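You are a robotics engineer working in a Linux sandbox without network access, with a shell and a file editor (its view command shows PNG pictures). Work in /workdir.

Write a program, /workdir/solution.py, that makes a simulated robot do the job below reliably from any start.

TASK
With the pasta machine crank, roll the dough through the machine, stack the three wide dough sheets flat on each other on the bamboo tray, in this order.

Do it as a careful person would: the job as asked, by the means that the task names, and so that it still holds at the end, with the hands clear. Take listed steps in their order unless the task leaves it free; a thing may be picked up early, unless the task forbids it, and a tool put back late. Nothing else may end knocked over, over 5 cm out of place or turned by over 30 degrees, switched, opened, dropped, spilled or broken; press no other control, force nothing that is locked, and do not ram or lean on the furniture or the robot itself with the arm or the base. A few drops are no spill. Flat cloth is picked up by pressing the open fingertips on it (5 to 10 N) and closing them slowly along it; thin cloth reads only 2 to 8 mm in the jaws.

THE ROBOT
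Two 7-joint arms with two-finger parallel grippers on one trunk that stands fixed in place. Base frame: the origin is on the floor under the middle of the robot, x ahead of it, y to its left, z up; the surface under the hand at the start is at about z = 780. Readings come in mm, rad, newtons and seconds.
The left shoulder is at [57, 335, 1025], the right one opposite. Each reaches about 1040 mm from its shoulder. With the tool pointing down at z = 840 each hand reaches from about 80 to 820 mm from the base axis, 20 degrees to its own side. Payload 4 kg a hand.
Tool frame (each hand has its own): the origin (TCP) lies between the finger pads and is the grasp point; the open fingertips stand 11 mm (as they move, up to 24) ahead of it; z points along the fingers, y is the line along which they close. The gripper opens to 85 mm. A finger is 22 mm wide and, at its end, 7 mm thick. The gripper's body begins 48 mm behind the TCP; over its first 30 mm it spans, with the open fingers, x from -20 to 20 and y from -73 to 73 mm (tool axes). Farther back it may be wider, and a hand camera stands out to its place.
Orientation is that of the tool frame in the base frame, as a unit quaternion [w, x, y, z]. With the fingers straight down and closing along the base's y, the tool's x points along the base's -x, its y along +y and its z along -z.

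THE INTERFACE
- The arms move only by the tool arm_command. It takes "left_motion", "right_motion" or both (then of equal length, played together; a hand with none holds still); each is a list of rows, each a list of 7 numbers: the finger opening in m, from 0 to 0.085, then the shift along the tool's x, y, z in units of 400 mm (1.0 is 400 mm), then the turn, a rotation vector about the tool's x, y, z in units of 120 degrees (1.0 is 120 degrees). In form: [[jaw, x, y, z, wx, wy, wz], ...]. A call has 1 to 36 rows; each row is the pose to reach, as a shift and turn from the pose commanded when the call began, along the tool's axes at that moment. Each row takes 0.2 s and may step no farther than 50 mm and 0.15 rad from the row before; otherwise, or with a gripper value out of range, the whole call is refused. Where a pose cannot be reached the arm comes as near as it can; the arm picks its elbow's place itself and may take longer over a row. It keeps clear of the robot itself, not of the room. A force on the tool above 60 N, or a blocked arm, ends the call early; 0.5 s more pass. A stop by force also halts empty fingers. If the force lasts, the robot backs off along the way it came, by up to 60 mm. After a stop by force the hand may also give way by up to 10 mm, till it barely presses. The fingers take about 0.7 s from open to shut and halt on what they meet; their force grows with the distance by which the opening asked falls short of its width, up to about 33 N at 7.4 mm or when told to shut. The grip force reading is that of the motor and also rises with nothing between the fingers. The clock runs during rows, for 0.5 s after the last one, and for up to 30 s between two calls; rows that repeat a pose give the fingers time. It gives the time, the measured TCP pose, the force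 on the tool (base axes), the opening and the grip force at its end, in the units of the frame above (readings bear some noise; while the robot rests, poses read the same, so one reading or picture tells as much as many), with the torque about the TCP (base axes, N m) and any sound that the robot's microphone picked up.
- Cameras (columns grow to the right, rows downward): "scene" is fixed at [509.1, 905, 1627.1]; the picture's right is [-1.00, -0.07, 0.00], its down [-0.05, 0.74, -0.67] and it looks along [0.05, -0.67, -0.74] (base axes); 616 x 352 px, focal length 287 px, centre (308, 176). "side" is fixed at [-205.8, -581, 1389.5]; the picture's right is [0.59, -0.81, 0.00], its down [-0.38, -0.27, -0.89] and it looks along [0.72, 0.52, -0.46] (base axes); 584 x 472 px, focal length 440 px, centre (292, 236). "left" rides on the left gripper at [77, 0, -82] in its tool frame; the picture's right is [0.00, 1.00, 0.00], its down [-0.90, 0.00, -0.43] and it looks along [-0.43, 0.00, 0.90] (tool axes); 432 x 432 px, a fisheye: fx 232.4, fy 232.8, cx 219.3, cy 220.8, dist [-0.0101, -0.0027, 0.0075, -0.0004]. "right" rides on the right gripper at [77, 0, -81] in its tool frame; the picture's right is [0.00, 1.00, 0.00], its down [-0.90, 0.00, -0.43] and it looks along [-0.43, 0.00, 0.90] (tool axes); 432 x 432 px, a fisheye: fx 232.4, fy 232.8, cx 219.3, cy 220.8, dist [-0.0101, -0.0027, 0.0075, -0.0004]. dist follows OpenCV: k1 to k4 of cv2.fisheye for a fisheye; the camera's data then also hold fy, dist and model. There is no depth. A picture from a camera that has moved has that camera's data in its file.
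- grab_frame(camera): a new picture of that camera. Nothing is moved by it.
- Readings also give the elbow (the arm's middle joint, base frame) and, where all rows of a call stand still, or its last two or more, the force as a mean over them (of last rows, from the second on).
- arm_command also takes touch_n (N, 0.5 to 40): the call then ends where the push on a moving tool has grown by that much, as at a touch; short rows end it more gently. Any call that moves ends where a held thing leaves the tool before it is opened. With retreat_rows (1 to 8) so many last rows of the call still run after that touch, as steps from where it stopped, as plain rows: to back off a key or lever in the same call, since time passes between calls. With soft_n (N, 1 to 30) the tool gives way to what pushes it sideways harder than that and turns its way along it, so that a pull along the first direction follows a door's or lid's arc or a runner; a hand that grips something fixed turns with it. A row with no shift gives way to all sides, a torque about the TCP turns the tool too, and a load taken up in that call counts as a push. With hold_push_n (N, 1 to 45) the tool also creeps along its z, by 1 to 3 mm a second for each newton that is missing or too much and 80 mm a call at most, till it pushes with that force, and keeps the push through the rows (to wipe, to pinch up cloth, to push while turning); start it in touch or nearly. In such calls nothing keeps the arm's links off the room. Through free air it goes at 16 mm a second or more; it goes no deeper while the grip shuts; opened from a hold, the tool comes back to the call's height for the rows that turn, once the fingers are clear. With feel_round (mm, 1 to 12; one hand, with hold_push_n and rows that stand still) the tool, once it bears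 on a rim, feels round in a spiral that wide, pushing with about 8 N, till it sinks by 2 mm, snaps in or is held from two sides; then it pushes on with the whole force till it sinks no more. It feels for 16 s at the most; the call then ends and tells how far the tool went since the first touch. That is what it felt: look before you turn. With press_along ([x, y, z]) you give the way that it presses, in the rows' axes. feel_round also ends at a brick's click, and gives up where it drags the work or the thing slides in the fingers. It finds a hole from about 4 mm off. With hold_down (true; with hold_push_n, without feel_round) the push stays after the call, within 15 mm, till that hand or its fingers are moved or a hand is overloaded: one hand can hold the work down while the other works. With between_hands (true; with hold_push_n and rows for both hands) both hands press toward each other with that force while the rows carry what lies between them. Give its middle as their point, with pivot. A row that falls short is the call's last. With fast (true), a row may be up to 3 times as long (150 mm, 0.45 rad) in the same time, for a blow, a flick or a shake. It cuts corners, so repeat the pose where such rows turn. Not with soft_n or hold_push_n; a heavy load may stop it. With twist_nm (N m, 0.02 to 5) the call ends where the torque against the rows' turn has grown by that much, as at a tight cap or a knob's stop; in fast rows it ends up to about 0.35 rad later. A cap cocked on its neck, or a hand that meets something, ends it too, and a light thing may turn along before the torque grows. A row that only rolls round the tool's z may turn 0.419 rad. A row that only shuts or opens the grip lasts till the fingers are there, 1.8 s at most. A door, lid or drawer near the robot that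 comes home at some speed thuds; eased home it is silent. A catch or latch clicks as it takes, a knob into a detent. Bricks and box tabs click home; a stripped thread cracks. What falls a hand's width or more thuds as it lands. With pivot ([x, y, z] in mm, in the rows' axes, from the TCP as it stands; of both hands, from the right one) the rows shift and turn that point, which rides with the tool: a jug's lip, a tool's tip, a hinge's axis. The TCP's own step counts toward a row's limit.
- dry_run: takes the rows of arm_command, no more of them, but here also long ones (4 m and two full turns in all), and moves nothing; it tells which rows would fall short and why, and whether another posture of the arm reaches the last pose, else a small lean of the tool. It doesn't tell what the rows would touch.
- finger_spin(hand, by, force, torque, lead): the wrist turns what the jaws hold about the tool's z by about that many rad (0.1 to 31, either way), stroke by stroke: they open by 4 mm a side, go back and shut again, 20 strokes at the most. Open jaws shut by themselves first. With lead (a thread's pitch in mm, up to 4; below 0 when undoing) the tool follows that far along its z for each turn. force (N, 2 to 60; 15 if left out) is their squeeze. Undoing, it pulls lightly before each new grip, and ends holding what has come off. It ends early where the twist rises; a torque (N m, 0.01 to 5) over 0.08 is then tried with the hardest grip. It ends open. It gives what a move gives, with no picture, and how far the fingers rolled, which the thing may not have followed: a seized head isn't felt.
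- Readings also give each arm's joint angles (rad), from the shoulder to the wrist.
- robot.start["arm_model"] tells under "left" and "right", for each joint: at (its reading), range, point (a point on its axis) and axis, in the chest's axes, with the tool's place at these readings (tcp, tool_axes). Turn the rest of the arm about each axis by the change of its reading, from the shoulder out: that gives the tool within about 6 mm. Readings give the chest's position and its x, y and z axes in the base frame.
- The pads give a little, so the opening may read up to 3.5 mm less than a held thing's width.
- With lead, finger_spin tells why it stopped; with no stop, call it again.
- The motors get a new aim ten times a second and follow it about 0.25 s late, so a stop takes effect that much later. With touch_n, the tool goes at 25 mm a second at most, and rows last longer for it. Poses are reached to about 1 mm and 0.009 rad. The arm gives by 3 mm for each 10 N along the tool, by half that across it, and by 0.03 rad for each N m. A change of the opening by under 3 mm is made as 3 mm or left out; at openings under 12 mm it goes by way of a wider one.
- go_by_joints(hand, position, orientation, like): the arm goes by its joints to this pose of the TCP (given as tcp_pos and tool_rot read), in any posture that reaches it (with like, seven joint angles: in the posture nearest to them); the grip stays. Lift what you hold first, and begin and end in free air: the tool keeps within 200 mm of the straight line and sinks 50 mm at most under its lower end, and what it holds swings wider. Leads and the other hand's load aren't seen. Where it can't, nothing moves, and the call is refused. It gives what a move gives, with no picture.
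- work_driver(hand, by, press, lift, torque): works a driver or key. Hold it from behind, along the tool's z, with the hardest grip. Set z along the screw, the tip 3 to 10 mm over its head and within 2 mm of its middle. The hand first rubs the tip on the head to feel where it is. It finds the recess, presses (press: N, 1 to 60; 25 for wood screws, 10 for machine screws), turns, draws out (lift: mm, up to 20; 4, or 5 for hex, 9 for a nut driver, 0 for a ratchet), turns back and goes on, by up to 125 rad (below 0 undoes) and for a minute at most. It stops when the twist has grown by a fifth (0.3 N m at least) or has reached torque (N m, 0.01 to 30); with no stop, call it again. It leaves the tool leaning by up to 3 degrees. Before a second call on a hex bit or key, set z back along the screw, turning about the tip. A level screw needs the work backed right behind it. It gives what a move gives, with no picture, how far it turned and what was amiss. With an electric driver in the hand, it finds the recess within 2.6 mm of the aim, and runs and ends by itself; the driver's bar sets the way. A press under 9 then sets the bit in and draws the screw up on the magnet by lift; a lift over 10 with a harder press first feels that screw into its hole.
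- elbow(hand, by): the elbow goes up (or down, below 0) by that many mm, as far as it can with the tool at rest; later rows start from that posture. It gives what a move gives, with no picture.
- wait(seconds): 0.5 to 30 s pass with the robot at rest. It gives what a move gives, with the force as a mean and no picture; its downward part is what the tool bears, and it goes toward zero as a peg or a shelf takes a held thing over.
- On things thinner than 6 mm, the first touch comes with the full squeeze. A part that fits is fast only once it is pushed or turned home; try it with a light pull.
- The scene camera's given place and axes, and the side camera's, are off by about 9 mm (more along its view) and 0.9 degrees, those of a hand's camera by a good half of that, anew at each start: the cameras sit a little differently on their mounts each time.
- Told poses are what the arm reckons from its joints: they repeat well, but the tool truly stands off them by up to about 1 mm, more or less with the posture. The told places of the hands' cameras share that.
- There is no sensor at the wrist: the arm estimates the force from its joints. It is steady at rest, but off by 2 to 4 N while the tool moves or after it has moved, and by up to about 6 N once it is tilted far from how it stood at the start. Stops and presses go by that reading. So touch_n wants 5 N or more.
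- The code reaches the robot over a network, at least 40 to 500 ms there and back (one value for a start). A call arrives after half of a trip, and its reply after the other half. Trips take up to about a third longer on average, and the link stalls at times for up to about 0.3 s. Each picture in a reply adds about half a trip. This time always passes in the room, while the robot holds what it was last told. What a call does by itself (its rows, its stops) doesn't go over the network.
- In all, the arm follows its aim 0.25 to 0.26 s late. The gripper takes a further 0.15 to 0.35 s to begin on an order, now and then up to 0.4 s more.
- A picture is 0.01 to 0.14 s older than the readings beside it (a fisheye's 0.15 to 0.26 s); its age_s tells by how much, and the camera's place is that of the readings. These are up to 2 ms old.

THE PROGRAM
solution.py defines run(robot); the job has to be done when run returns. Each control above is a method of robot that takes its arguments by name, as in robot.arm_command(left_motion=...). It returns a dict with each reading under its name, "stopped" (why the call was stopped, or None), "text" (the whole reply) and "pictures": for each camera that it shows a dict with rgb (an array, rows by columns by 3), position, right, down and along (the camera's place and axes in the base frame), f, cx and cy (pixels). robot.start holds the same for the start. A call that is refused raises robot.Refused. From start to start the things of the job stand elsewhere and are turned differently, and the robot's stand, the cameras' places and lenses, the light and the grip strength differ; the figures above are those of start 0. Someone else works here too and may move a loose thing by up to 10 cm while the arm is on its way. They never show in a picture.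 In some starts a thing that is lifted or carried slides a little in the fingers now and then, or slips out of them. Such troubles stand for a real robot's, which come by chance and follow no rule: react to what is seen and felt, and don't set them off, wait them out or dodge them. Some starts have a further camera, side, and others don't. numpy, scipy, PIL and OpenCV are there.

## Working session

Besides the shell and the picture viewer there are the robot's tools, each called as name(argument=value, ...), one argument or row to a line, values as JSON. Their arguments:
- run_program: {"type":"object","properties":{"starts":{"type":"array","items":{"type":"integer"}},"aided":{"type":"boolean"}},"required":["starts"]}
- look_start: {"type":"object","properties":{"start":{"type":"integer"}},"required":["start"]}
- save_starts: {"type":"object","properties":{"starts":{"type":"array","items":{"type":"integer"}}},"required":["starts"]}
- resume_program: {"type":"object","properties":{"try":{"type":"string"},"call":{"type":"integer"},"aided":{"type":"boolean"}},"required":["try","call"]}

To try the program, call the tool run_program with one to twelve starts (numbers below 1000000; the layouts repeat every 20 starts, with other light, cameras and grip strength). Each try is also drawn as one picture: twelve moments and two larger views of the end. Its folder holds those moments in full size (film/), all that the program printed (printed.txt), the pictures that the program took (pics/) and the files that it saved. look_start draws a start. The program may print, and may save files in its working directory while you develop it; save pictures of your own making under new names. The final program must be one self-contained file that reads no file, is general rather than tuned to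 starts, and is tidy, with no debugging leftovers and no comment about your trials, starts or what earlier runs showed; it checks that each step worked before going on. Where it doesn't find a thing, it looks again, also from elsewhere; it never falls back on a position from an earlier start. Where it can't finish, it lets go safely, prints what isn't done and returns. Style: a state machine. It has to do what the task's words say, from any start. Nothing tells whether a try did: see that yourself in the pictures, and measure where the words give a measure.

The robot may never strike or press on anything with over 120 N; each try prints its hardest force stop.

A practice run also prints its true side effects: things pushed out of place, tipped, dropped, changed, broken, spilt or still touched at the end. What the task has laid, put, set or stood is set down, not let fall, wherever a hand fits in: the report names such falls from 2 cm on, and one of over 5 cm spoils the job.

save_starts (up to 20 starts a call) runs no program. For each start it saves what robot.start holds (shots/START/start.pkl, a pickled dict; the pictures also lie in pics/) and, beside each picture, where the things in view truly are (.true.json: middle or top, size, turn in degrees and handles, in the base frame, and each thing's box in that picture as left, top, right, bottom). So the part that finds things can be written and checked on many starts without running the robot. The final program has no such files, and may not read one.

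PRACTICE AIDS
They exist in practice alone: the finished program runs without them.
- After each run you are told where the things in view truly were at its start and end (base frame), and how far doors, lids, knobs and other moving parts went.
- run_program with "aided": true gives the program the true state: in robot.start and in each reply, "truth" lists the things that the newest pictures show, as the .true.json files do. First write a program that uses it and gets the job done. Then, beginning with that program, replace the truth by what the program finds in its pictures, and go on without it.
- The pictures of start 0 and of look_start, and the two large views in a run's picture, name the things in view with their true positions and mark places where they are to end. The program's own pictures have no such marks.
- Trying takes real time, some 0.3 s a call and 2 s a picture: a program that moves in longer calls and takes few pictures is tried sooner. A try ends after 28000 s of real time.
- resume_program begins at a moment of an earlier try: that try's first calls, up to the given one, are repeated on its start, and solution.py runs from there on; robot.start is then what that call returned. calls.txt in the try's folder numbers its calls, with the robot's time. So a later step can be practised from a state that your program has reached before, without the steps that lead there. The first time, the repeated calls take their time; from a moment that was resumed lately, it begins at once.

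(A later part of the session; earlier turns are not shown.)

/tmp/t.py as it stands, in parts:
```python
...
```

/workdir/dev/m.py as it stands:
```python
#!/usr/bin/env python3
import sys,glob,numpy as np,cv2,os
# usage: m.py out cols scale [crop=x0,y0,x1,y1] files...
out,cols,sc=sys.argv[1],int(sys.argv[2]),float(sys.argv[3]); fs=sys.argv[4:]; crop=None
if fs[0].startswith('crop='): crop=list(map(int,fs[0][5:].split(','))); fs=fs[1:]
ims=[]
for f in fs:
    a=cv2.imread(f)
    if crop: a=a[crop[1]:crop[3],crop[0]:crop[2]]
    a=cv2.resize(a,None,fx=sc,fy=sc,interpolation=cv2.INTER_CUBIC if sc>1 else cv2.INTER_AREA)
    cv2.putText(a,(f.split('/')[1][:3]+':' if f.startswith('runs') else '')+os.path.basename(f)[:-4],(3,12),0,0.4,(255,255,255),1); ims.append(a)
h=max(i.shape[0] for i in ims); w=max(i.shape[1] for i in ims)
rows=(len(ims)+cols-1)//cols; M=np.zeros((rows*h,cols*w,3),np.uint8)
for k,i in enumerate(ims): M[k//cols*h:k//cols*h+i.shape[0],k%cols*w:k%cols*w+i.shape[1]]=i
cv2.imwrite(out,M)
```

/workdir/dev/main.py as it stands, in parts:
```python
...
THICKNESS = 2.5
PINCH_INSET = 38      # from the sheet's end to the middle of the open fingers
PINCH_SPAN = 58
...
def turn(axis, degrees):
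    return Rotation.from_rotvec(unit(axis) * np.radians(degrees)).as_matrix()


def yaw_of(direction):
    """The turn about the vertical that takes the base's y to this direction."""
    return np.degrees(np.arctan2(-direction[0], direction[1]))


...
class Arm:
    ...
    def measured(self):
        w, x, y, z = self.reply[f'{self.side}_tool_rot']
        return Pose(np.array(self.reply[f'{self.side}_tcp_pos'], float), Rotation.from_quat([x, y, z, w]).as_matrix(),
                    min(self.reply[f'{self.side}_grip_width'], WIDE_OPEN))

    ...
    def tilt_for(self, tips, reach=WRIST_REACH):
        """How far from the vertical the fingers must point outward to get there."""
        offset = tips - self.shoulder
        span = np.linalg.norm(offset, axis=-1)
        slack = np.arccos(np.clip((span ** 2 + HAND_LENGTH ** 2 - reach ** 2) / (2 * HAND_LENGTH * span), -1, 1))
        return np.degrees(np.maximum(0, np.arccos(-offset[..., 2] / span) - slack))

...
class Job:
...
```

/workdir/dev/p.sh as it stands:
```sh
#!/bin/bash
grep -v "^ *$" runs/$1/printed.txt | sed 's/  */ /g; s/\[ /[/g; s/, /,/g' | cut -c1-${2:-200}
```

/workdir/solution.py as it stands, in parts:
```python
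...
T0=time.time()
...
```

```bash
    """A picture redrawn as seen from above, on a level square about a point."""

    def __init__(self, picture, centre, half, cell=1.0):
        steps = np.arange(-half, half, cell)
        self.cell = cell
        self.points = centre + steps[:, None, None] * X + steps[None, :, None] * Y
        pixels = project(picture, self.points).astype(np.float32)
        self.rgb = cv2.remap(np.asarray(picture['rgb'], np.float32), pixels, None, cv2.INTER_LINEAR)

    def colours(self, blur=1.0):
        return np.moveaxis(cv2.GaussianBlur(self.rgb, (0, 0), blur / self.cell), -1, 0)

    def morph(self, image, operation, size):
        width = int(size / self.cell) // 2 * 2 + 1
        disc = cv2.getStructuringElement(cv2.MORPH_ELLIPSE, (width, width))
        return cv2.morphologyEx(image.astype(np.uint8), operation, disc)

    def patches(self, mask, least_area):
        """The points of each connected patch, largest first."""
        count, labels, stats, _ = cv2.connectedComponentsWithStats(mask.astype(np.uint8))
        found = [self.points[labels == label] for label in range(1, count)
                 if stats[label, cv2.CC_STAT_AREA] * self.cell ** 2 >= least_area]
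        return sorted(found, key=len, reverse=True)

    def outline(self, patch):
        """The rectangle that has the patch's moments."""
        spread, axes = np.linalg.eigh(np.cov(patch[:, :2].T))
        width, length = np.sqrt(12 * np.maximum(spread, 0))
        return Outline(patch.mean(axis=0), np.r_[axes[:, 1], 0], length, width, len(patch) * self.cell ** 2)


def orange_things(plan):
    red, green, blue = plan.colours()
    mask = (red > 70) & (blue < 0.4 * red) & (green > 0.36 * red) & (green < 0.92 * red)
    patches = plan.patches(plan.morph(mask, cv2.MORPH_CLOSE, 11), 400)
    return [shape for shape in map(plan.outline, patches) if shape.area < 8000]


def find_handle(picture, near):
    rods = [shape for shape in orange_things(Plan(picture, near, 170)) if shape.length > 1.6 * shape.width]
    return min(rods, key=lambda shape: apart(shape.centre, near), default=None)


def triangulate(sightings):
    """From sightings of (camera place, tool axes, a point on the ray): the thing's place and the camera's offset."""
    terms, targets = [], []
    for place, axes, point in sightings:
        ray = unit(point - place)
        across = np.eye(3) - np.outer(ray, ray)
        terms.append(np.hstack([across, -across @ axes[:, :2]]))
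        targets.append(across @ place)
    answer = np.linalg.lstsq(np.vstack(terms), np.concatenate(targets), rcond=None)[0]
    return answer[:3], np.r_[answer[3:], 0]


def dough_on_table(plan):
    """Dough is warmer in colour than the mat, its glare and the flour, both in light and in shade."""
    red, green, blue = plan.colours()
    warmth = (red - blue) / (red + blue + 20)
    pale = plan.morph((green > 120) & (red > 0.82 * green) & (red < 1.14 * green), cv2.MORPH_ERODE, 7) > 0
    sample = np.sort(warmth[pale & (warmth < 0.3)])[-int(2500 / plan.cell ** 2):]
    if not len(sample):
        return np.zeros_like(pale)
    return (warmth > np.median(sample) - 0.07) & (green > 0.85 * red) & (red > 0.45 * green) & (green > 55)


def dough_piece_at(picture, place):
    plan = Plan(picture, place, 110)
    patches = plan.patches(plan.morph(dough_on_table(plan), cv2.MORPH_OPEN, 15), 1000)
    return any(apart(shape.centre, place) < 35 and shape.length < 105 for shape in map(plan.outline, patches))


def find_sheets(picture, near, toward):
    """The wide sheets that lie on the table, each with its tail pointing more or less that way."""
    plan = Plan(picture, at_height(near, TABLE + THICKNESS), 260)
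    red = plan.colours()[0]
    mask = dough_on_table(plan)
    grooves, _ = ndimage.label(red < 0.88 * plan.morph(red, cv2.MORPH_CLOSE, 9), np.ones((3, 3)))
    for label, box in enumerate(ndimage.find_objects(grooves), 1):
        if max(grooves[box].shape) > 20:
            mask[box] &= grooves[box] != label
    depth = ndimage.distance_transform_edt(mask)
    cores, count = ndimage.label(depth > 14)
    distance, nearest = ndimage.distance_transform_edt(cores == 0, return_indices=True)
    owner = np.where(mask & (distance < 21), cores[tuple(nearest)], 0)
    sheets = []
    for patch in (plan.points[owner == label] for label in range(1, count + 1)):
        shape = plan.outline(patch)
        if 110 < shape.length < 250 and 38 < shape.width < 85 and shape.area > 0.8 * shape.length * shape.width:
            axis = shape.axis * np.sign(shape.axis @ toward)
            offsets = patch - shape.centre
            spine = offsets[abs(offsets @ np.cross(Z, axis)) < 10] @ axis
            head, tail = (at_height(shape.centre + end * axis, TABLE) for end in (spine.min(), spine.max()))
            sheets.append(Sheet(head, tail, axis))
    return sheets


def spot_tray(picture):
    """The middle of the largest stretch of light brown weave within reach."""
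    plan = Plan(picture, np.array([600, 100, TRAY_FLOOR]), 900, 8.0)
    red, green, blue = plan.colours(8)
    weave = (red > 1.12 * green) & (green > 0.6 * red) & (abs(plan.points[..., 0] - 600) < 420)
    score = ndimage.uniform_filter(weave * green, int(280 / plan.cell))
    return plan.points.reshape(-1, 3)[score.argmax()] if score.max() > 35 else None


def find_tray(picture, near):
    plan = Plan(picture, at_height(near, TRAY_FLOOR), 400, 2.0)
    red, green, _ = plan.colours(3)
    redness = (red - green) / (red + green + 20)
    lit = (apart(plan.points, near) < 130) & (redness > 0.03) & (red > 80)
    if lit.sum() < 1000:
        return None
    mask = plan.morph(redness > np.median(redness[lit]) - 0.065, cv2.MORPH_OPEN, 10)
    for patch in plan.patches(mask, 35000):
        _, sides, angle = cv2.minAreaRect(patch[:, :2].astype(np.float32))
        if apart(patch, near).min() < 60 and 220 < min(sides) and max(sides) < 470:
            axes = turn(Z, (angle + 45) % 90 - 45)
            return Tray(axes @ np.percentile(patch @ axes, 0.5, axis=0), axes)
    return None


def measure_stack(picture, head, axis):
    """The length of the pile that begins there and the width of its middle part."""
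    middle = head + 75 * axis
    plan = Plan(picture, middle, 160)
    red, green, _ = plan.colours()
    mask = plan.morph((green > 0.92 * red) & (green > 125), cv2.MORPH_OPEN, 33)
    for patch in plan.patches(mask, 3000):
        if apart(patch, middle).min() < 5:
            along, across = (patch - middle) @ axis, (patch - middle) @ np.cross(Z, axis)
            return np.ptp(along), np.ptp(across[abs(along) < 35])
    return 0, 0


def lifted_area(empty, laid, raised, tips):
    """How much pale dough has come up with the fingers over what was bare background while they were down."""
    empty, laid, raised = (Plan(picture, tips, 60).colours(2) for picture in (empty, laid, raised))
    bare = abs(laid - empty).max(axis=0) < 25
    pale = (raised[1] > 0.92 * raised[0]) & (raised[1] > np.maximum(130, laid[1] + 45))
    return int(ndimage.binary_opening(bare & pale, iterations=2).sum())


# ----------------------------------------------------------------------------------- state machine

class Job:
    """Each state is a method that returns the next state, or None at the end."""

    def __init__(self, robot):
        self.robot = robot
        self.left, self.right = Arm(robot, 'left'), Arm(robot, 'right')
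        self.setbacks = Counter()
        self.faults = []
        self.hub = None        # the middle of the handle's circle
        self.machine = None    # its axes: along the shaft, forward, up
        self.spoke = None      # from the hub to the handle
        self.turns = 0
        self.rolled = False
        self.tray = None
        self.spot = None       # where the held end of a sheet goes on the tray
        self.way = None        # from there along the stack
        self.empty_view = None
        self.sheet = None
        self.fold = None       # where the sheet in work has been pinched up
        self.stacked = 0

    def run(self):
        state = self.find_crank
        try:
            while state:
                state = state()
        except (Trouble, self.robot.Refused) as trouble:
            self.faults.append(str(trouble))
            self.let_go()
        self.report()

    def again(self, state, problem, limit=3):
        self.setbacks[problem, self.stacked] += 1
        if self.setbacks[problem, self.stacked] > limit:
            raise Trouble(problem)
        return state

    def room_views(self):
        for camera in ('scene', 'side'):
            if camera in self.robot.start['pictures']:
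                yield self.robot.grab_frame(camera=camera)['pictures'][camera]

    # Rolling

    def handle_leads(self):
        """Places at which to look for the handle: orange things in any view, then along the table's front."""
        front = np.array([450, -200, SHAFT_HEIGHT - 30.0])
        for picture in chain([self.right.look()], self.room_views()):
            for shape in orange_things(Plan(picture, front, 550, 2.0)):
                if 200 < shape.centre[0] < 700:
                    yield shape.centre
        for y in (-200, 0, 200):
            yield front + y * Y

    def sight_handle(self, near):
        """Views from two places and two sides of the hand give the handle and calibrate the hand's camera."""
        arm, above = self.right, at_height(near, SHAFT_HEIGHT + CRANK_RADIUS + 45)
        arm.swing(Pose(above + 50 * Y, CAMERA_IN, WIDE_OPEN), elbow_y=near[1] + 240)
        sightings, directions = [], []
        for offset, roll in ((50, 0), (-50, 0), (-50, -140), (50, -140)):
            pose = Pose(above + offset * Y, turn(Z, roll) @ CAMERA_IN, WIDE_OPEN)
            arm.move(pose, pose)
            picture = arm.look()
            rod = find_handle(picture, near)
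            if rod is None:
                return None
            sightings.append((picture['position'], pose.axes, rod.centre))
            directions.append(rod.axis * np.sign(rod.axis[0]))
        handle, offset = triangulate(sightings)
        if abs(handle[2] - SHAFT_HEIGHT) > CRANK_RADIUS + 15 or np.linalg.norm(offset) > 20:
            return None
        arm.camera_offset = offset
        return handle, unit(np.mean(directions, axis=0))

    def view_machine(self, hub):
        pose = Pose(hub + self.machine @ [170, 60, 150], self.machine @ CAMERA_IN, WIDE_OPEN)
        self.right.move(pose, pose)
        return self.right.look()

    def find_crank(self):
        for near in self.handle_leads():
            sighting = self.sight_handle(near)
            if sighting is None:
                continue
            handle, shaft = sighting
            if self.hub is None:
                self.machine = np.column_stack([shaft, np.cross(Z, shaft), Z])
                aside = np.sqrt(max(CRANK_RADIUS ** 2 - (handle[2] - SHAFT_HEIGHT) ** 2, 0))
                hubs = [at_height(handle + side * aside * self.machine[:, 1], SHAFT_HEIGHT) for side in (-1, 1)]
                self.hub = next((hub for hub in hubs
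                                 if dough_piece_at(self.view_machine(hub), hub + self.machine @ FEED)), None)
            if self.hub is not None:
                shaft = self.machine[:, 0]
                self.spoke = CRANK_RADIUS * unit(handle - self.hub - (handle - self.hub) @ shaft * shaft)
                return self.turn_crank
        raise Trouble('the pasta machine with its dough was not found')

    def turn_crank(self):
        """One whole turn. The hand rolls with the handle for a stroke, then opens a little and rolls back."""
        arm, shaft = self.right, self.machine[:, 0]
        upright = self.machine @ CAMERA_IN
        leaning = turn(shaft, -18) @ upright

        def on_handle(angle, jaw, roll=0.0, back=0.0):
            axes = turn(shaft, roll) @ leaning
            return Pose(self.hub + turn(shaft, angle + roll) @ self.spoke - back * axes[:, 2], axes, jaw)

        def above(pose):
            return Pose(at_height(pose.tcp, SHAFT_HEIGHT + 150), upright, pose.jaw)

        arm.swing(above(on_handle(0, 50)), elbow_y=self.hub[1] + 330)
        arm.move(on_handle(0, 50, back=70))
        turned = 0
        going = arm.attempt(on_handle(0, 44), step=15)
        while going and turned < 360:
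            going = (arm.play([on_handle(turned, 12, roll) for roll in np.linspace(0, STROKE, 6)])
                     and 16 < arm.measured.jaw < 30)
            if going:
                outward = unit(arm.aim.tcp - self.hub)
                self.hub = self.hub + 0.6 * ((arm.measured.tcp - arm.aim.tcp) @ outward) * outward
                turned += STROKE
                going = arm.attempt(arm.aim._replace(jaw=34), on_handle(turned, 34))
        arm.jaws(50)
        clear = arm.aim._replace(tcp=arm.aim.tcp - 60 * arm.aim.axes[:, 2])
        arm.move(clear, above(clear))
        if not going:
            return self.again(self.find_crank, 'the crank could not be turned')
        self.turns += 1
        return self.check_rolled

    def check_rolled(self):
        """The dough has left the feed and lies at the outlet; a second turn frees its tail from the rollers."""
        if self.turns >= 2:
            picture = self.view_machine(self.hub)
            waiting, out = (dough_piece_at(picture, self.hub + self.machine @ place) for place in (FEED, OUTLET))
            self.rolled = out and not waiting
        return self.find_tray if self.rolled or self.turns == MOST_TURNS else self.turn_crank

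    # Stacking

    def tray_leads(self):
        if self.tray:
            yield self.tray.corner + self.tray.axes @ [190, 175, 0]
        for picture in self.room_views():
            if (middle := spot_tray(picture)) is not None:
                yield middle
        for y in (450, 250, 650):
            yield np.array([650, y, TRAY_FLOOR])

    def choose_spot(self, tray):
        """The stack lies in the corner nearest to the right arm and points away from its shoulder."""
        self.tray = tray
        inset = np.clip(TIP_REACH - 190 - apart(tray.corner, self.right.shoulder), 80, 110)
        self.spot = tray.corner + inset * tray.axes @ unit(X + Y)
        self.way = unit(level(self.spot - self.right.shoulder))

    def find_tray(self):
        for near in self.tray_leads():
            self.left.swing(self.left.over(at_height(near - [90, 45, 0], TABLE + 250), WIDE_OPEN))
            if tray := find_tray(self.left.look(), near):
                self.choose_spot(tray)
                return self.watch_tray
        raise Trouble('the bamboo tray was not found')

    def watch_tray(self):
        """The left hand stands aside, looking at the place of the stack."""
        self.left.move(by_tips(self.spot + [-70, 250, 190], turn(X, -32) @ CAMERA_OUT, WIDE_OPEN))
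        return self.find_sheet

    def sheet_leads(self):
        """Places from which to look for sheets: beside the last one, then between the machine and the tray."""
        if self.sheet:
            yield (self.sheet.head + self.sheet.tail) / 2
        for x in (680, 500):
            for y in np.arange(self.hub[1] + 220, self.tray.corner[1], 180):
                yield np.array([x, y, TABLE])

    def find_sheet(self):
        arm = self.right
        for near in self.sheet_leads():
            pose = arm.over(at_height(near, CLEAR), WIDE_OPEN)
            if angle_between(arm.aim.axes, pose.axes) > 2:
                arm.swing(arm.over(at_height(near, CLEAR + 70), WIDE_OPEN))
            arm.move(pose, pose)
            if sheets := find_sheets(arm.look(), near, self.way):
                sheet = min(sheets, key=lambda sheet: apart(sheet.tail, arm.shoulder))
                if self.sheet is None or apart(sheet.tail, self.sheet.tail) > 20:
                    self.fold = None
                if self.fold is None:
                    self.sheet = sheet
                    return self.aim_pinch
                return self.pinch
        raise Trouble('no further sheet was found')

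    def aim_pinch(self):
        """A close look from straight above the end that is to be pinched."""
        arm, (head, tail, axis) = self.right, self.sheet
        pose = arm.over(head + 50 * axis - 40 * np.cross(axis, Z) + 120 * Z, WIDE_OPEN, yaw_of(axis))
        arm.move(pose, pose)
        for sheet in find_sheets(arm.look(), (head + tail) / 2, axis):
            if apart(sheet.head, head) < 25:
                self.sheet = sheet
                return self.pinch
        return self.again(self.find_sheet, 'a sheet could not be made out from close by')

    def pinch(self):
        """Presses the open fingertips on the sheet and closes them slowly, so that a fold rises between them."""
        arm, (head, _, axis) = self.right, self.sheet
        span, shift = (PINCH_SPAN, PINCH_SHIFT) if self.fold is None else (26, 0)
        self.fold = head + (PINCH_INSET + PINCH_SHIFT) * axis
        axes = arm.over(self.fold, span, yaw_of(axis), arm.tilt_for(self.fold + 8 * Z, WRIST_REACH + 7)).axes
        corner_drop = abs(axes[2, :2]) @ [11, 7]

        def fingers(jaw, height):
            return by_tips(self.fold - shift * (jaw - 8) / (span - 8) * axis + (height + corner_drop) * Z, axes, jaw)

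        hover = arm.over(self.fold - shift * axis + 45 * Z, span, yaw_of(axis))
        arm.move(hover, hover)
        arm.move(fingers(span, 7), step=20)
        arm.attempt(fingers(span, -6), step=2, touch_n=5)
        height = arm.measured.tcp[2] - fingers(span, 0).tcp[2]
        arm.play([fingers(jaw, height) for jaw in np.linspace(span, 8, int((span - 8) / 3.3) + 1)[1:]],
                 hold_push_n=6, press_along=(-axes[2]).tolist())
        arm.play([fingers(8, 3.5)] * 2)
        return self.grip

    def grip(self):
        """Tightens in steps: a loose grip drops the sheet, and a hard one makes it cling to the fingers."""
        arm = self.right
        for gap in (5.2, 3.6, 3.3, 3.0, 2.8, 2.6):
            arm.jaws(gap + 6.5)
            arm.jaws(gap)
            if arm.measured.jaw < 4.3 and arm.squeeze > 2:
                break
        return self.confirm_tray

    def confirm_tray(self):
        """A last look before the sheet is lifted, as the tray may have been moved."""
        self.empty_view = self.left.look()
        return self.lift

    def lift(self):
        arm, axis, yaw = self.right, self.sheet.axis, yaw_of(self.sheet.axis)
        peel = [(self.fold + along * axis + up * Z, yaw, 18) for along, up in PEEL]
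        if arm.glide(yaw, peel) and arm.squeeze > 0.55:
            return self.carry
        arm.glide(yaw, [station for station in peel[:0:-1] if station[0][2] < arm.tips[2]]
                  + [(self.fold + 3 * axis + 24 * Z, yaw, 18)])
        arm.jaws(26)
        arm.move(arm.over(self.fold + 70 * Z, 26, yaw), step=15)
        return self.again(self.find_sheet, 'a sheet could not be picked up', limit=4)

    def carry(self):
        """Peels the sheet off, carries it hanging and lets its tail trail onto the stack, all in one go:
        dough stretches for as long as it hangs."""
        arm, axis = self.right, self.sheet.axis
        first, last = yaw_of(axis), yaw_of(self.way)
        hang = apart(self.sheet.tail, self.fold) + 12
        farthest = min(TIP_REACH - apart(self.spot, arm.shoulder), hang + 45)
        airborne = self.fold + (hang - 42) * axis + hang * Z
        arrival = self.on_stack(farthest, hang + 30)
        course = unit(level(arrival - airborne))
        stations = [(airborne, first, 42),
                    (at_height(airborne + 125 * course, CRUISE), 0.7 * first + 0.3 * last, 70),
                    (at_height(arrival - 270 * course, CRUISE), 0.2 * first + 0.8 * last, 70),
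                    (arrival, last, 56),
                    (self.on_stack(farthest - 10, hang + 18), last, 12),
                    (self.on_stack(hang - 55, hang - 25), last, 22),
                    (self.on_stack(*PEEL[-1]), last, 18)]
        if arm.glide(first, stations, fast=True):
            return self.lay
        arm.jaws(WIDE_OPEN)
        arm.move(arm.over(at_height(arm.tips, max(arm.tips[2], CLEAR)), WIDE_OPEN, first))
        self.fold = None
        return self.again(self.find_sheet, 'a sheet slipped out on the way', limit=2)

    def on_stack(self, along, up, across=0.0):
        return self.spot + along * self.way + across * np.cross(Z, self.way) + (up + self.stacked * THICKNESS) * Z

    def lay(self):
        """The more the hand is tilted, the farther it draws back first, so that the short end is not tucked under."""
        arm, yaw = self.right, yaw_of(self.way)
        extra, pile = 0.45 * arm.tilt_for(self.spot), 2 * self.stacked
        curve = [(18 - 0.3 * extra, 52), (5 - 0.9 * extra, 34), (1 - extra, 26 + pile),
                 (-1 - 0.45 * extra, 16 + pile), (-2, 9 + pile)]
        arm.glide(yaw, [(self.on_stack(along, up), yaw, 16 if up > 33 else 5) for along, up in curve])
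        return self.release

    def release(self):
        arm, yaw = self.right, yaw_of(self.way)
        arm.jaws(22)
        laid_view = self.left.look()
        arm.move(arm.over(self.on_stack(-16, 35), 22, yaw), arm.over(self.on_stack(-16, 55), 22, yaw), step=10)
        if lifted_area(self.empty_view, laid_view, self.left.look(), arm.tips) > 150:
            return self.again(self.free_fingers, 'a sheet clings to the fingers')
        back = arm.shoulder + 520 * self.way
        arm.move(arm.over(self.on_stack(-40, 130), 40, yaw), arm.over(at_height(back, CLEAR + 40), WIDE_OPEN, yaw),
                 arm.over(at_height(self.fold - 60 * X, CLEAR), WIDE_OPEN))
        return self.flatten

    def free_fingers(self):
        """Sets the clinging dough down again and slides the fingertips apart on it."""
        arm, yaw = self.right, yaw_of(self.way)
        arm.move(arm.over(self.on_stack(-2, 18), 22, yaw), step=10)
        arm.attempt(arm.over(self.on_stack(-2, -8), 22, yaw), step=2, touch_n=5)
        arm.jaws(45)
        return self.release

    def flatten(self):
        """The left fingertips, turned across the sheet, pat the fold down from its ends to its middle."""
        arm, yaw = self.left, yaw_of(self.way) + 90
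        crest, low = -3 - 0.2 * self.right.tilt_for(self.spot), 4.5 + self.stacked
        arm.move(arm.over(self.on_stack(crest, 120), 50, yaw), arm.over(self.on_stack(crest, 40), 50, yaw))
        for jaw in (50, 14):
            raised, down = (arm.over(self.on_stack(crest, up), jaw, yaw) for up in (34, low))
            arm.move(raised, raised, raised, down, down, raised, step=6)
        return self.check_stack

    def check_stack(self):
        arm = self.left
        pose = arm.over(self.on_stack(60, 130, 15), WIDE_OPEN, yaw_of(self.way))
        arm.move(arm.aim._replace(tcp=arm.aim.tcp + 30 * Z), pose, pose)
        length, width = measure_stack(arm.look(), self.on_stack(0, THICKNESS), self.way)
        self.stacked, self.fold = self.stacked + 1, None
        if not (130 < length < 250 and width < 85):
            self.faults.append(f'sheet {self.stacked} does not lie flat and in line on the stack')
        return self.watch_tray if self.stacked < SHEET_COUNT else self.stand_clear

    # Ending

    def stand_clear(self):
        self.left.move(self.left.over(at_height(self.spot + [-100, 150, 0], CRUISE), WIDE_OPEN))

    def let_go(self):
        for arm in (self.right, self.left):
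            try:
                arm.jaws(max(arm.measured.jaw, 40))
                rise = max(0, CLEAR + 60 - arm.tips[2])
                arm.attempt(arm.aim._replace(tcp=arm.aim.tcp + rise * Z), step=15)
            except self.robot.Refused as refusal:
                self.faults.append(str(refusal))

    def report(self):
        if not self.rolled:
            self.faults.append('the dough was not seen to come through the machine')
        if self.stacked < SHEET_COUNT:
            self.faults.append(f'only {self.stacked} of {SHEET_COUNT} sheets are stacked')
        print('Not done: ' + '; '.join(self.faults) if self.faults else 'The dough is rolled and the sheets are stacked.')


def run(robot):
    Job(robot).run()
EOF
sed -i 's/^from collections import Counter, namedtuple$/from collections import Counter, namedtuple\nfrom itertools import chain/' dev/main.py
cat > /tmp/t.py <<'EOF'
import sys,glob,json,os,pickle,time; sys.path.insert(0,'dev')
from cam import load
from main import *
np.set_printoptions(precision=0,suppress=True)
DY=lambda n:{3:50,7:50,8:50,10:50,9:100,5:-100,18:-100}.get(n%20,0)
def truth(n,name): return [t for t in json.load(open(f'shots/{n%20}/pics/000_scene.true.json'))['things'] if t['name']==name]
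print('spot',[ (spot_tray(load(f'shots/{i}/pics/000_scene.png'))-truth(i,'bamboo tray')[0]['centre'])[:2].astype(int).tolist() for i in range(20)])
o=[]
for i in range(20):
    H=np.array([343,-431+DY(i),848.]); c=load(f'shots/{i}/pics/000_right.png'); r=find_handle(c,H)
    leads=[s for s in orange_things(Plan(c,np.array([450,-200,850.]),550,2.)) if 200<s.centre[0]<700]
    o.append((len(leads),int(apart(leads[0].centre,H)),round(float(np.degrees(np.arctan(r.axis[1]/r.axis[0]))),1),int(r.length),int(r.width),dough_piece_at(c,np.array([532,-547+DY(i),901.])),dough_piece_at(c,np.array([541,-443+DY(i),785.]))))
print(str(o).replace('True','T').replace('False','F').replace(' ',''))
c=load('runs/005_start5/pics/077_right.png'); print(dough_piece_at(c,np.array([532,-647,901.])),dough_piece_at(c,np.array([541,-543,785.])))
for s in (20,23,27,29,35,38):
    L=sorted(glob.glob(f'runs/020_start{s}/pics/*_left.png')); R=sorted(glob.glob(f'runs/020_start{s}/pics/*_right.png'))
    t=truth(s,'bamboo tray')[0]; T=turn(Z,t['yaw']+90); C=np.array(t['centre']); corner=at_height(C+T@[-210,-175,0],790)
    for f in L[1:3]:
        k=find_tray(load(f),C); print(s,k and ((k.corner-corner)[:2],round(yaw_of(k.axes[:,1])-t['yaw']-90,1)),end=' ')
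    goal=corner+T@[70,74,0]; d=unit(level(goal-[60,-330,0]))
    print([lifted_area(load(L[2]),load(L[2]),load(f),goal-20*d+55*Z) for f in L[4:5]],[np.array(measure_stack(load(f),goal+3*Z,d)).astype(int).tolist() for f in L[6::4]])
    for f in R[1:3]+R[4::2]:
        t0=time.time(); sh=find_sheets(load(f),np.array([700,-285+DY(s),780.]),Y)
        print('   ',[(int(k.head[0]),int(k.head[1]-DY(s)),int(apart(k.head,k.tail)),round(float(yaw_of(k.axis)))) for k in sh],end='')
    print(round(time.time()-t0,2))
EOF
python3 /tmp/t.py 2>&1 | sed 's/np.float64//g; s/array//g'
```

```text
spot [[-42, 31], [-88, 8], [-73, 33], [-67, 27], [-70, 27], [-58, 38], [-51, 19], [-82, 36], [-88, -4], [-92, 32], [-89, 25], [-76, 11], [-67, -9], [-85, 19], [-112, 49], [-95, 41], [-66, 20], [-77, 24], [68, -9], [-68, -1]]
[(1,6,-4.7,64,25,T,F),(1,14,-3.4,62,25,T,F),(1,12,-2.4,67,27,T,F),(1,3,-2.0,60,21,T,F),(1,6,-2.7,66,25,T,F),(1,5,-2.0,64,21,T,F),(1,7,-1.2,62,27,T,F),(1,3,-5.3,63,25,T,F),(1,3,-3.5,63,26,F,F),(1,8,-2.4,62,23,T,F),(1,3,-3.3,66,23,T,F),(2,1,-3.5,64,27,T,F),(1,6,-2.2,68,24,T,F),(1,2,-4.2,64,24,T,F),(1,6,-4.3,63,24,T,F),(1,6,-4.8,63,24,T,F),(1,8,-1.8,67,23,T,F),(1,7,-2.7,61,22,T,F),(2,6,-2.5,65,25,T,F),(1,7,-1.2,66,24,T,F)]
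False True
20 (([ 1., -1.]), (0.5)) 20 (([ 3., -0.]), (0.7)) [0] [[195, 58], [138, 55]]
    [(668, -385, 210, -4), (738, -378, 202, -1), (798, -371, 199, -3)]    [(667, -388, 211, -3), (737, -380, 202, -1), (805, -373, 200, 0)]    [(737, -380, 202, -1), (805, -373, 200, 0)]    [(732, -327, 148, -3), (804, -370, 194, 1)]0.05
23 (([-7., -9.]), (-0.3)) 23 (([  1., -30.]), (1.3)) [386] [[170, 66], [175, 70]]
    [(674, -385, 210, -3), (744, -376, 202, -1), (801, -369, 202, -3)]    [(671, -386, 210, -4), (742, -378, 203, -1), (810, -371, 200, 0)]    [(740, -377, 199, -1), (809, -370, 199, 1)]    [(811, -368, 191, 2)]0.05
27 (([-1.,  6.]), (0.3)) 27 (([4., 6.]), (1.4)) [0] [[196, 58], [198, 63], [199, 64]]
    [(666, -386, 206, -3), (735, -378, 198, 0), (796, -370, 197, -1)]    [(668, -387, 207, -3), (737, -378, 199, 0), (805, -370, 197, 1)]    [(736, -378, 199, -1), (804, -370, 196, 1)]    [(804, -369, 191, 1)]0.05
29 (([-2.,  9.]), (0.1)) 29 (([ 0., 13.]), (0.9)) [0] [[162, 61]]
    [(666, -382, 206, -3), (737, -374, 198, 1), (801, -365, 195, 1)]    [(666, -380, 203, -3), (735, -372, 195, 0), (801, -364, 194, 1)]    [(735, -371, 194, -1), (802, -364, 193, 1)]0.05
35 (([-6.,  5.]), (0.0)) 35 (([-1.,  4.]), (0.9)) [0] [[182, 60], [191, 61], [198, 68]]
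    [(667, -381, 208, -3), (737, -372, 199, 0), (797, -364, 198, -1)]    [(667, -383, 209, -3), (737, -375, 202, 0), (806, -366, 199, 1)]    [(736, -373, 199, -1), (804, -366, 198, 1)]    [(807, -364, 192, 1)]0.04
38 (([-6.,  9.]), (-0.8)) 38 (([-2., 16.]), (0.4)) [0] [[194, 57], [196, 64], [189, 64]]
    [(661, -385, 207, -3), (730, -375, 198, -1), (796, -367, 194, 1)]    [(663, -385, 205, -3), (732, -377, 196, -1), (798, -369, 194, 1)]    [(733, -377, 197, -1), (800, -369, 195, 1)]    [(799, -368, 190, 1)]0.05
```

```bash
cd /workdir && sed -i 's/^PINCH_INSET = 38 /PINCH_INSET = 42 /; s/hang = apart(self.sheet.tail, self.fold) + 12/hang = apart(self.sheet.tail, self.fold) + 4/' dev/main.py && cat > dev/wrap.py <<'EOF'

# ---- dev logging
import time, traceback
np.set_printoptions(precision=1, suppress=True, linewidth=200)
class Spy:
    def __init__(s, robot): s._r = robot; s.truth = robot.start.get('truth'); s.t = robot.start['time']; s.n = 0
    def __getattr__(s, k):
        a = getattr(s._r, k)
        if k in ('start', 'Refused'): return a
        def f(**kw):
            r = a(**kw); s.n += 1
            if r.get('truth'): s.truth = r['truth']
            s.t = r.get('time', s.t)
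            if r.get('stopped') and 'touch_n' not in kw: print('<<', r['stopped'][:70], end='>> ')
            if k == 'grab_frame': print(f"#{s.n}{kw['camera'][0]}", end=' ')
            return r
        return f
    def things(s, name): return [t for t in ((s.truth if isinstance(s.truth, list) else s.truth['things']) if s.truth else []) if t['name'] == name]
_jaws = Arm.jaws
def jaws(s, w):
    _jaws(s, w)
    if w < 8: print(f'[{w}]{s.measured.jaw}/{s.squeeze}', end=' ')
Arm.jaws = jaws
def _tap(name, fmt):
    f = globals()[name]
    def g(*a):
        r = f(*a); print(fmt(r), end=' '); return r
    globals()[name] = g
_tap('lifted_area', lambda r: f'lifted{r}'); _tap('measure_stack', lambda r: f'stack{np.array(r).astype(int)}'); _tap('dough_piece_at', lambda r: f'piece{int(r)}')
def run(robot):
    robot = Spy(robot); j = Job(robot); T0 = time.time()
    if 'SETUP' in globals(): SETUP(j)
    def wrap(name):
        f = getattr(j, name)
        def g():
            r = f(); a = j.right
            if name == 'find_crank': print('hub', j.hub, 'spoke', j.spoke, 'yaw', round(yaw_of(j.machine[:, 1]), 1), 'cam', a.camera_offset)
            if name == 'turn_crank': print('hub', j.hub, [c['now'] for c in robot.things('pasta machine crank')], f't{robot.t} wall{time.time()-T0:.0f}')
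            if name == 'find_tray':
                for t in robot.things('bamboo tray'): print('tray err', (j.tray.corner - t['centre'] - turn(Z, t['yaw'] + 90) @ [-210, -175, 0])[:2], end=' ')
                print('tilt', int(a.tilt_for(j.spot)))
            if name in ('pinch', 'lift', 'carry', 'lay'): print(f'{name} {a.measured.jaw}/{a.squeeze}', end=' ')
            if name in ('release', 'check_stack'):
                S = [k for k in robot.things('dough sheet') if k['centre'][1] > 100]
                if S:
                    s = max(S, key=lambda k: k['centre'][2]); print(f"{name[:3]} top{s['top_z']-790:.0f}", np.sort((np.array(s['corners']) - j.spot) @ j.way).astype(int), end=' ')
                if name == 'check_stack': print(f't{robot.t} wall{time.time()-T0:.0f}')
            return r
        setattr(j, name, g)
    for name in 'find_crank turn_crank find_tray pinch lift carry lay release check_stack'.split(): wrap(name)
    try: j.run()
    except Exception: tb = traceback.format_exc(); print(tb[-700:]); print(" " * 2500); print(tb[-80:])
    else: print(' ' * 2500)
EOF
cat dev/main.py dev/wrap.py > solution.py
```

```text
(no output)
```

run_program(
  starts=[43,49,58],
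  aided=true,
)

```text
start 43: the program ran to its end; ended at 29 s after 11 calls; force stops 0; side effects: none; picture: runs/022_start43/film.png
truly, at the start (base frame, mm): pasta machine crank middle [503.0, -445.0, 871.0], turned to -0.0 degrees (shut 0.0, open 360.0); flattened dough piece middle [532.0, -497.0, 901.0]; dough sheet middle [804.0, -226.0, 782.0]; dough sheet middle [740.0, -236.0, 782.0]; dough sheet middle [676.0, -235.0, 782.0]; bamboo tray middle [727.0, 509.0, 796.0], turned -92.0 degrees; purple spatula middle [522.0, -246.0, 784.0], turned -151.0 degrees; dough lump middle [616.0, 124.0, 827.0]; floury dough bowl middle [608.0, 108.0, 827.0], turned -90.0 degrees; plain roller middle [566.0, -498.0, 880.0], turned to -0.0 degrees (shut 0.0, open 360.0); thickness dial middle [668.0, -486.0, 880.0], turned to 45.0 degrees (shut 0.0, open 270.0); left wide noodle roller middle [563.0, -550.0, 887.0], turned to 0.0 degrees (shut 0.0, open 360.0); right wide noodle roller middle [562.0, -567.0, 887.0], turned to 0.0 degrees (shut 0.0, open 360.0); left fine noodle roller middle [561.0, -585.0, 887.0], turned to 0.0 degrees (shut 0.0, open 360.0); dough ball middle [797.0, 155.0, 797.0]; right fine noodle roller middle [560.0, -602.0, 887.0], turned to 0.0 degrees (shut 0.0, open 360.0)
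truly, at the end (base frame, mm): pasta machine crank middle [503.0, -445.0, 871.0], turned to -0.0 degrees (shut 0.0, open 360.0); flattened dough piece middle [532.0, -497.0, 901.0]; dough sheet middle [804.0, -226.0, 782.0]; dough sheet middle [740.0, -236.0, 782.0]; dough sheet middle [676.0, -235.0, 782.0]; bamboo tray middle [727.0, 509.0, 796.0], turned -92.0 degrees; dough lump middle [616.0, 124.0, 827.0]; plain roller middle [566.0, -498.0, 880.0], turned to -0.0 degrees (shut 0.0, open 360.0); floury dough bowl middle [608.0, 108.0, 827.0], turned -90.0 degrees; left wide noodle roller middle [563.0, -550.0, 887.0], turned to 0.0 degrees (shut 0.0, open 360.0); right wide noodle roller middle [562.0, -567.0, 887.0], turned to 0.0 degrees (shut 0.0, open 360.0); left fine noodle roller middle [561.0, -585.0, 887.0], turned to 0.0 degrees (shut 0.0, open 360.0); right fine noodle roller middle [560.0, -602.0, 887.0], turned to 0.0 degrees (shut 0.0, open 360.0); purple spatula middle [522.0, -246.0, 784.0], turned -151.0 degrees; thickness dial middle [668.0, -486.0, 880.0], turned to 45.0 degrees (shut 0.0, open 270.0); dough ball middle [797.0, 155.0, 797.0]
truly, parts that move: pasta machine crank turns from 0 (shut) to 360 (open) degrees: -0 at the start, -0 to -0 on the way, -0 at the end; plain roller turns from 0 (shut) to 360 (open) degrees: -0 at the start, -0 to -0 on the way, -0 at the end; thickness dial turns from 0 (shut) to 270 (open) degrees: 45 at the start, 45 to 45 on the way, 45 at the end; left wide noodle roller turns from 0 (shut) to 360 (open) degrees: 0 at the start, 0 to 0 on the way, 0 at the end; right wide noodle roller turns from 0 (shut) to 360 (open) degrees: 0 at the start, 0 to 0 on the way, 0 at the end; left fine noodle roller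 turns from 0 (shut) to 360 (open) degrees: 0 at the start, 0 to 0 on the way, 0 at the end; right fine noodle roller turns from 0 (shut) to 360 (open) degrees: 0 at the start, 0 to 0 on the way, 0 at the end

start 49: the program ran to its end; ended at 25 s after 11 calls; force stops 0; side effects: none; picture: runs/022_start49/film.png
truly, at the start (base frame, mm): pasta machine crank middle [503.0, -395.0, 871.0], turned to -0.0 degrees (shut 0.0, open 360.0); flattened dough piece middle [532.0, -447.0, 901.0]; dough sheet middle [804.0, -176.0, 782.0]; dough sheet middle [740.0, -186.0, 782.0]; dough sheet middle [676.0, -185.0, 782.0]; bamboo tray middle [672.0, 536.0, 796.0], turned -86.0 degrees; floury dough bowl middle [608.0, 158.0, 827.0], turned -90.0 degrees; dough lump middle [616.0, 174.0, 827.0]; purple spatula middle [522.0, -196.0, 784.0], turned -151.0 degrees; plain roller middle [566.0, -448.0, 880.0], turned to -0.0 degrees (shut 0.0, open 360.0); thickness dial middle [668.0, -436.0, 880.0], turned to 45.0 degrees (shut 0.0, open 270.0)
truly, at the end (base frame, mm): pasta machine crank middle [503.0, -395.0, 871.0], turned to -0.0 degrees (shut 0.0, open 360.0); flattened dough piece middle [532.0, -447.0, 901.0]; dough sheet middle [804.0, -176.0, 782.0]; dough sheet middle [740.0, -186.0, 782.0]; dough sheet middle [676.0, -185.0, 782.0]; bamboo tray middle [672.0, 536.0, 796.0], turned -86.0 degrees; plain roller middle [566.0, -448.0, 880.0], turned to -0.0 degrees (shut 0.0, open 360.0); left wide noodle roller middle [563.0, -500.0, 887.0], turned to 0.0 degrees (shut 0.0, open 360.0); right wide noodle roller middle [562.0, -517.0, 887.0], turned to 0.0 degrees (shut 0.0, open 360.0); left fine noodle roller middle [561.0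, -535.0, 887.0], turned to 0.0 degrees (shut 0.0, open 360.0); right fine noodle roller middle [560.0, -552.0, 887.0], turned to 0.0 degrees (shut 0.0, open 360.0); floury dough bowl middle [608.0, 158.0, 827.0], turned -90.0 degrees; dough lump middle [616.0, 174.0, 827.0]; thickness dial middle [668.0, -436.0, 880.0], turned to 45.0 degrees (shut 0.0, open 270.0); purple spatula middle [522.0, -196.0, 784.0], turned -151.0 degrees; baking powder lid middle [750.0, -485.0, 884.0], turned 100.0 degrees
truly, parts that move: pasta machine crank turns from 0 (shut) to 360 (open) degrees: -0 at the start, -0 to -0 on the way, -0 at the end; plain roller turns from 0 (shut) to 360 (open) degrees: -0 at the start, -0 to -0 on the way, -0 at the end; thickness dial turns from 0 (shut) to 270 (open) degrees: 45 at the start, 45 to 45 on the way, 45 at the end; right wide noodle roller turns from 0 (shut) to 360 (open) degrees: 0 at the start, 0 to 0 on the way, 0 at the end; left fine noodle roller turns from 0 (shut) to 360 (open) degrees: 0 at the start, 0 to 0 on the way, 0 at the end; right fine noodle roller turns from 0 (shut) to 360 (open) degrees: 0 at the start, 0 to 0 on the way, 0 at the end; left wide noodle roller turns from 0 (shut) to 360 (open) degrees: 0 at the start, 0 to 0 on the way, 0 at the end

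start 58: the program ran to its end; ended at 25 s after 11 calls; force stops 0; side effects: none; picture: runs/022_start58/film.png
truly, at the start (base frame, mm): pasta machine crank middle [503.0, -595.0, 871.0], turned to -0.0 degrees (shut 0.0, open 360.0); flattened dough piece middle [532.0, -647.0, 901.0]; dough sheet middle [804.0, -376.0, 782.0]; dough sheet middle [740.0, -386.0, 782.0]; dough sheet middle [676.0, -385.0, 782.0]; bamboo tray middle [680.0, 353.0, 796.0], turned -87.0 degrees; dough lump middle [616.0, -26.0, 827.0]; purple spatula middle [522.0, -396.0, 784.0], turned -151.0 degrees; floury dough bowl middle [608.0, -42.0, 827.0], turned -90.0 degrees; plain roller middle [566.0, -648.0, 880.0], turned to -0.0 degrees (shut 0.0, open 360.0); thickness dial middle [668.0, -636.0, 880.0], turned to 45.0 degrees (shut 0.0, open 270.0); left wide noodle roller middle [563.0, -700.0, 887.0], turned to 0.0 degrees (shut 0.0, open 360.0)
truly, at the end (base frame, mm): pasta machine crank middle [503.0, -595.0, 871.0], turned to -0.0 degrees (shut 0.0, open 360.0); flattened dough piece middle [532.0, -647.0, 901.0]; dough sheet middle [804.0, -376.0, 782.0]; dough sheet middle [740.0, -386.0, 782.0]; dough sheet middle [676.0, -385.0, 782.0]; bamboo tray middle [680.0, 353.0, 796.0], turned -87.0 degrees; plain roller middle [566.0, -648.0, 880.0], turned to -0.0 degrees (shut 0.0, open 360.0); left wide noodle roller middle [563.0, -700.0, 887.0], turned to 0.0 degrees (shut 0.0, open 360.0); right wide noodle roller middle [562.0, -717.0, 887.0], turned to 0.0 degrees (shut 0.0, open 360.0); left fine noodle roller middle [561.0, -735.0, 887.0], turned to 0.0 degrees (shut 0.0, open 360.0); right fine noodle roller middle [560.0, -752.0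, 887.0], turned to 0.0 degrees (shut 0.0, open 360.0); dough lump middle [616.0, -26.0, 827.0]; floury dough bowl middle [608.0, -42.0, 827.0], turned -90.0 degrees; purple spatula middle [522.0, -396.0, 784.0], turned -151.0 degrees; thickness dial middle [668.0, -636.0, 880.0], turned to 45.0 degrees (shut 0.0, open 270.0)
truly, parts that move: pasta machine crank turns from 0 (shut) to 360 (open) degrees: -0 at the start, -0 to -0 on the way, -0 at the end; plain roller turns from 0 (shut) to 360 (open) degrees: -0 at the start, -0 to -0 on the way, -0 at the end; thickness dial turns from 0 (shut) to 270 (open) degrees: 45 at the start, 45 to 45 on the way, 45 at the end; left wide noodle roller turns from 0 (shut) to 360 (open) degrees: 0 at the start, 0 to 0 on the way, 0 at the end; right wide noodle roller turns from 0 (shut) to 360 (open) degrees: 0 at the start, 0 to 0 on the way, 0 at the end; left fine noodle roller turns from 0 (shut) to 360 (open) degrees: 0 at the start, 0 to 0 on the way, 0 at the end; right fine noodle roller turns from 0 (shut) to 360 (open) degrees: 0 at the start, 0 to 0 on the way, 0 at the end
```

```bash
cd /workdir; for d in runs/022_*; do echo "== $d"; bash dev/p.sh ${d#runs/} 330; done
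```

```text
== runs/022_start43
#1r #4r #6r Not done: the right arm was held up (out of reach); the dough was not seen to come through the machine; only 0 of 3 sheets are stacked
== runs/022_start49
#1r #4r #6r Not done: the right arm was held up (out of reach); the dough was not seen to come through the machine; only 0 of 3 sheets are stacked
== runs/022_start58
#1r #4r #6r Not done: the right arm was held up (out of reach); the dough was not seen to come through the machine; only 0 of 3 sheets are stacked
```

```bash
cd /workdir && python3 - <<'EOF'
s=open('dev/main.py').read()
s=s.replace("""        sightings, directions = [], []
        for offset, roll in ((50, 0), (-50, 0), (-50, -140), (50, -140)):""","""        free_roll = -140 * np.sign(arm.reply['right_joint angles'][6])
        sightings, directions = [], []
        for offset, roll in ((50, 0), (-50, 0), (-50, free_roll), (50, free_roll)):""")
open('dev/main.py','w').write(s)
EOF
cat dev/main.py dev/wrap.py > solution.py; sed -n 1,12p runs/022_start43/calls.txt | cut -c1-200
```

```text
1 0.5 s grab_frame
2 15.7 s go_by_joints
3 17.1 s arm_command
4 17.5 s grab_frame
5 19.4 s arm_command
6 19.8 s grab_frame
7 24.0 s arm_command
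8 25.1 s arm_command
9 26.2 s arm_command
10 27.3 s arm_command
11 28.4 s arm_command
```

run_program(
  starts=[43],
  aided=true,
)

```text
start 43: the program ran to its end; ended at 248 s after 103 calls; force stops 0; side effects: none; picture: runs/023_start43/film.png
truly, at the start (base frame, mm): pasta machine crank middle [503.0, -445.0, 871.0], turned to -0.0 degrees (shut 0.0, open 360.0); flattened dough piece middle [532.0, -497.0, 901.0]; dough sheet middle [804.0, -226.0, 782.0]; dough sheet middle [740.0, -236.0, 782.0]; dough sheet middle [676.0, -235.0, 782.0]; bamboo tray middle [727.0, 509.0, 796.0], turned -92.0 degrees; purple spatula middle [522.0, -246.0, 784.0], turned -151.0 degrees; dough lump middle [616.0, 124.0, 827.0]; floury dough bowl middle [608.0, 108.0, 827.0], turned -90.0 degrees; plain roller middle [566.0, -498.0, 880.0], turned to -0.0 degrees (shut 0.0, open 360.0); thickness dial middle [668.0, -486.0, 880.0], turned to 45.0 degrees (shut 0.0, open 270.0); left wide noodle roller middle [563.0, -550.0, 887.0], turned to 0.0 degrees (shut 0.0, open 360.0); right wide noodle roller middle [562.0, -567.0, 887.0], turned to 0.0 degrees (shut 0.0, open 360.0); left fine noodle roller middle [561.0, -585.0, 887.0], turned to 0.0 degrees (shut 0.0, open 360.0); dough ball middle [797.0, 155.0, 797.0]; right fine noodle roller middle [560.0, -602.0, 887.0], turned to 0.0 degrees (shut 0.0, open 360.0)
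truly, at the end (base frame, mm): pasta machine crank middle [503.0, -444.0, 873.0], turned to 725.6 degrees (shut 0.0, open 360.0); flattened dough piece middle [542.0, -413.0, 789.0]; dough sheet middle [804.0, -226.0, 782.0]; dough sheet middle [740.0, -236.0, 782.0]; dough sheet middle [676.0, -235.0, 782.0]; bamboo tray middle [727.0, 509.0, 796.0], turned -92.0 degrees; plain roller middle [566.0, -498.0, 880.0], turned to 725.6 degrees (shut 0.0, open 360.0); left wide noodle roller middle [563.0, -550.0, 887.0], turned to 0.0 degrees (shut 0.0, open 360.0); right wide noodle roller middle [562.0, -567.0, 887.0], turned to 0.0 degrees (shut 0.0, open 360.0); left fine noodle roller middle [561.0, -585.0, 887.0], turned to 0.0 degrees (shut 0.0, open 360.0); right fine noodle roller middle [560.0, -602.0, 887.0], turned to 0.0 degrees (shut 0.0, open 360.0); thickness dial middle [668.0, -486.0, 880.0], turned to 45.0 degrees (shut 0.0, open 270.0); baking powder lid middle [750.0, -535.0, 884.0], turned 100.0 degrees; purple spatula middle [522.0, -246.0, 784.0], turned -151.0 degrees; rolling pin middle [710.0, 785.0, 808.0], turned 0.0 degrees; baking powder tub middle [750.0, -535.0, 835.0], turned 100.0 degrees
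truly, parts that move: pasta machine crank turns from 0 (shut) to 360 (open) degrees: -0 at the start, -0 to 725.6 on the way, 725.6 at the end; plain roller turns from 0 (shut) to 360 (open) degrees: -0 at the start, -0 to 725.6 on the way, 725.6 at the end; thickness dial turns from 0 (shut) to 270 (open) degrees: 45 at the start, 44.9 to 45 on the way, 45 at the end; left wide noodle roller turns from 0 (shut) to 360 (open) degrees: 0 at the start, 0 to 0 on the way, 0 at the end; right wide noodle roller turns from 0 (shut) to 360 (open) degrees: 0 at the start, 0 to 0 on the way, 0 at the end; left fine noodle roller turns from 0 (shut) to 360 (open) degrees: 0 at the start, 0 to 0 on the way, 0 at the end; right fine noodle roller turns from 0 (shut) to 360 (open) degrees: 0 at the start, 0 to 0 on the way, 0 at the end
```

```bash
cd /workdir; for d in runs/023_*; do echo "== $d"; bash dev/p.sh ${d#runs/} 330; done
```

```text
== runs/023_start43
#1r #4r #6r #8r #10r #12r piece1 hub [334.7 -458.4 880. ] spoke [5.9 79.1 -24.5] yaw -4.3 cam [1.4 -3.8 0. ]
hub [334.7 -457.8 883.2] [365.2] t109.8 wall212
hub [334.8 -457.3 883.2] [725.6] t184.6 wall309
#72r piece0 piece1 #73s #75l tray err [-7.4 9.6] tilt 30
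#79r #81r #83r #85r #87r #89r #91r #93r #95r #97r #99r Not done: a sheet could not be made out from close by; only 0 of 3 sheets are stacked
```

```bash
cd /workdir && ls runs/023_start43/pics/*.png | xargs -n1 basename | tr '\n' ' '; R=($(ls runs/023_start43/pics/*_right.png)); python3 dev/m.py /tmp/a.png 4 0.8 ${R[4]} ${R[7]} ${R[8]} ${R[9]} ${R[10]} ${R[11]} ${R[12]} ${R[13]}
```

```text
000_left.png 000_right.png 000_scene.png 000_side.png 001_right.png 005_right.png 007_right.png 010_right.png 012_right.png 015_right.png 096_right.png 098_scene.png 100_left.png 105_right.png 108_right.png 110_right.png 112_right.png 114_right.png 117_right.png 119_right.png 121_right.png 123_right.png 126_right.png 128_right.png 
```

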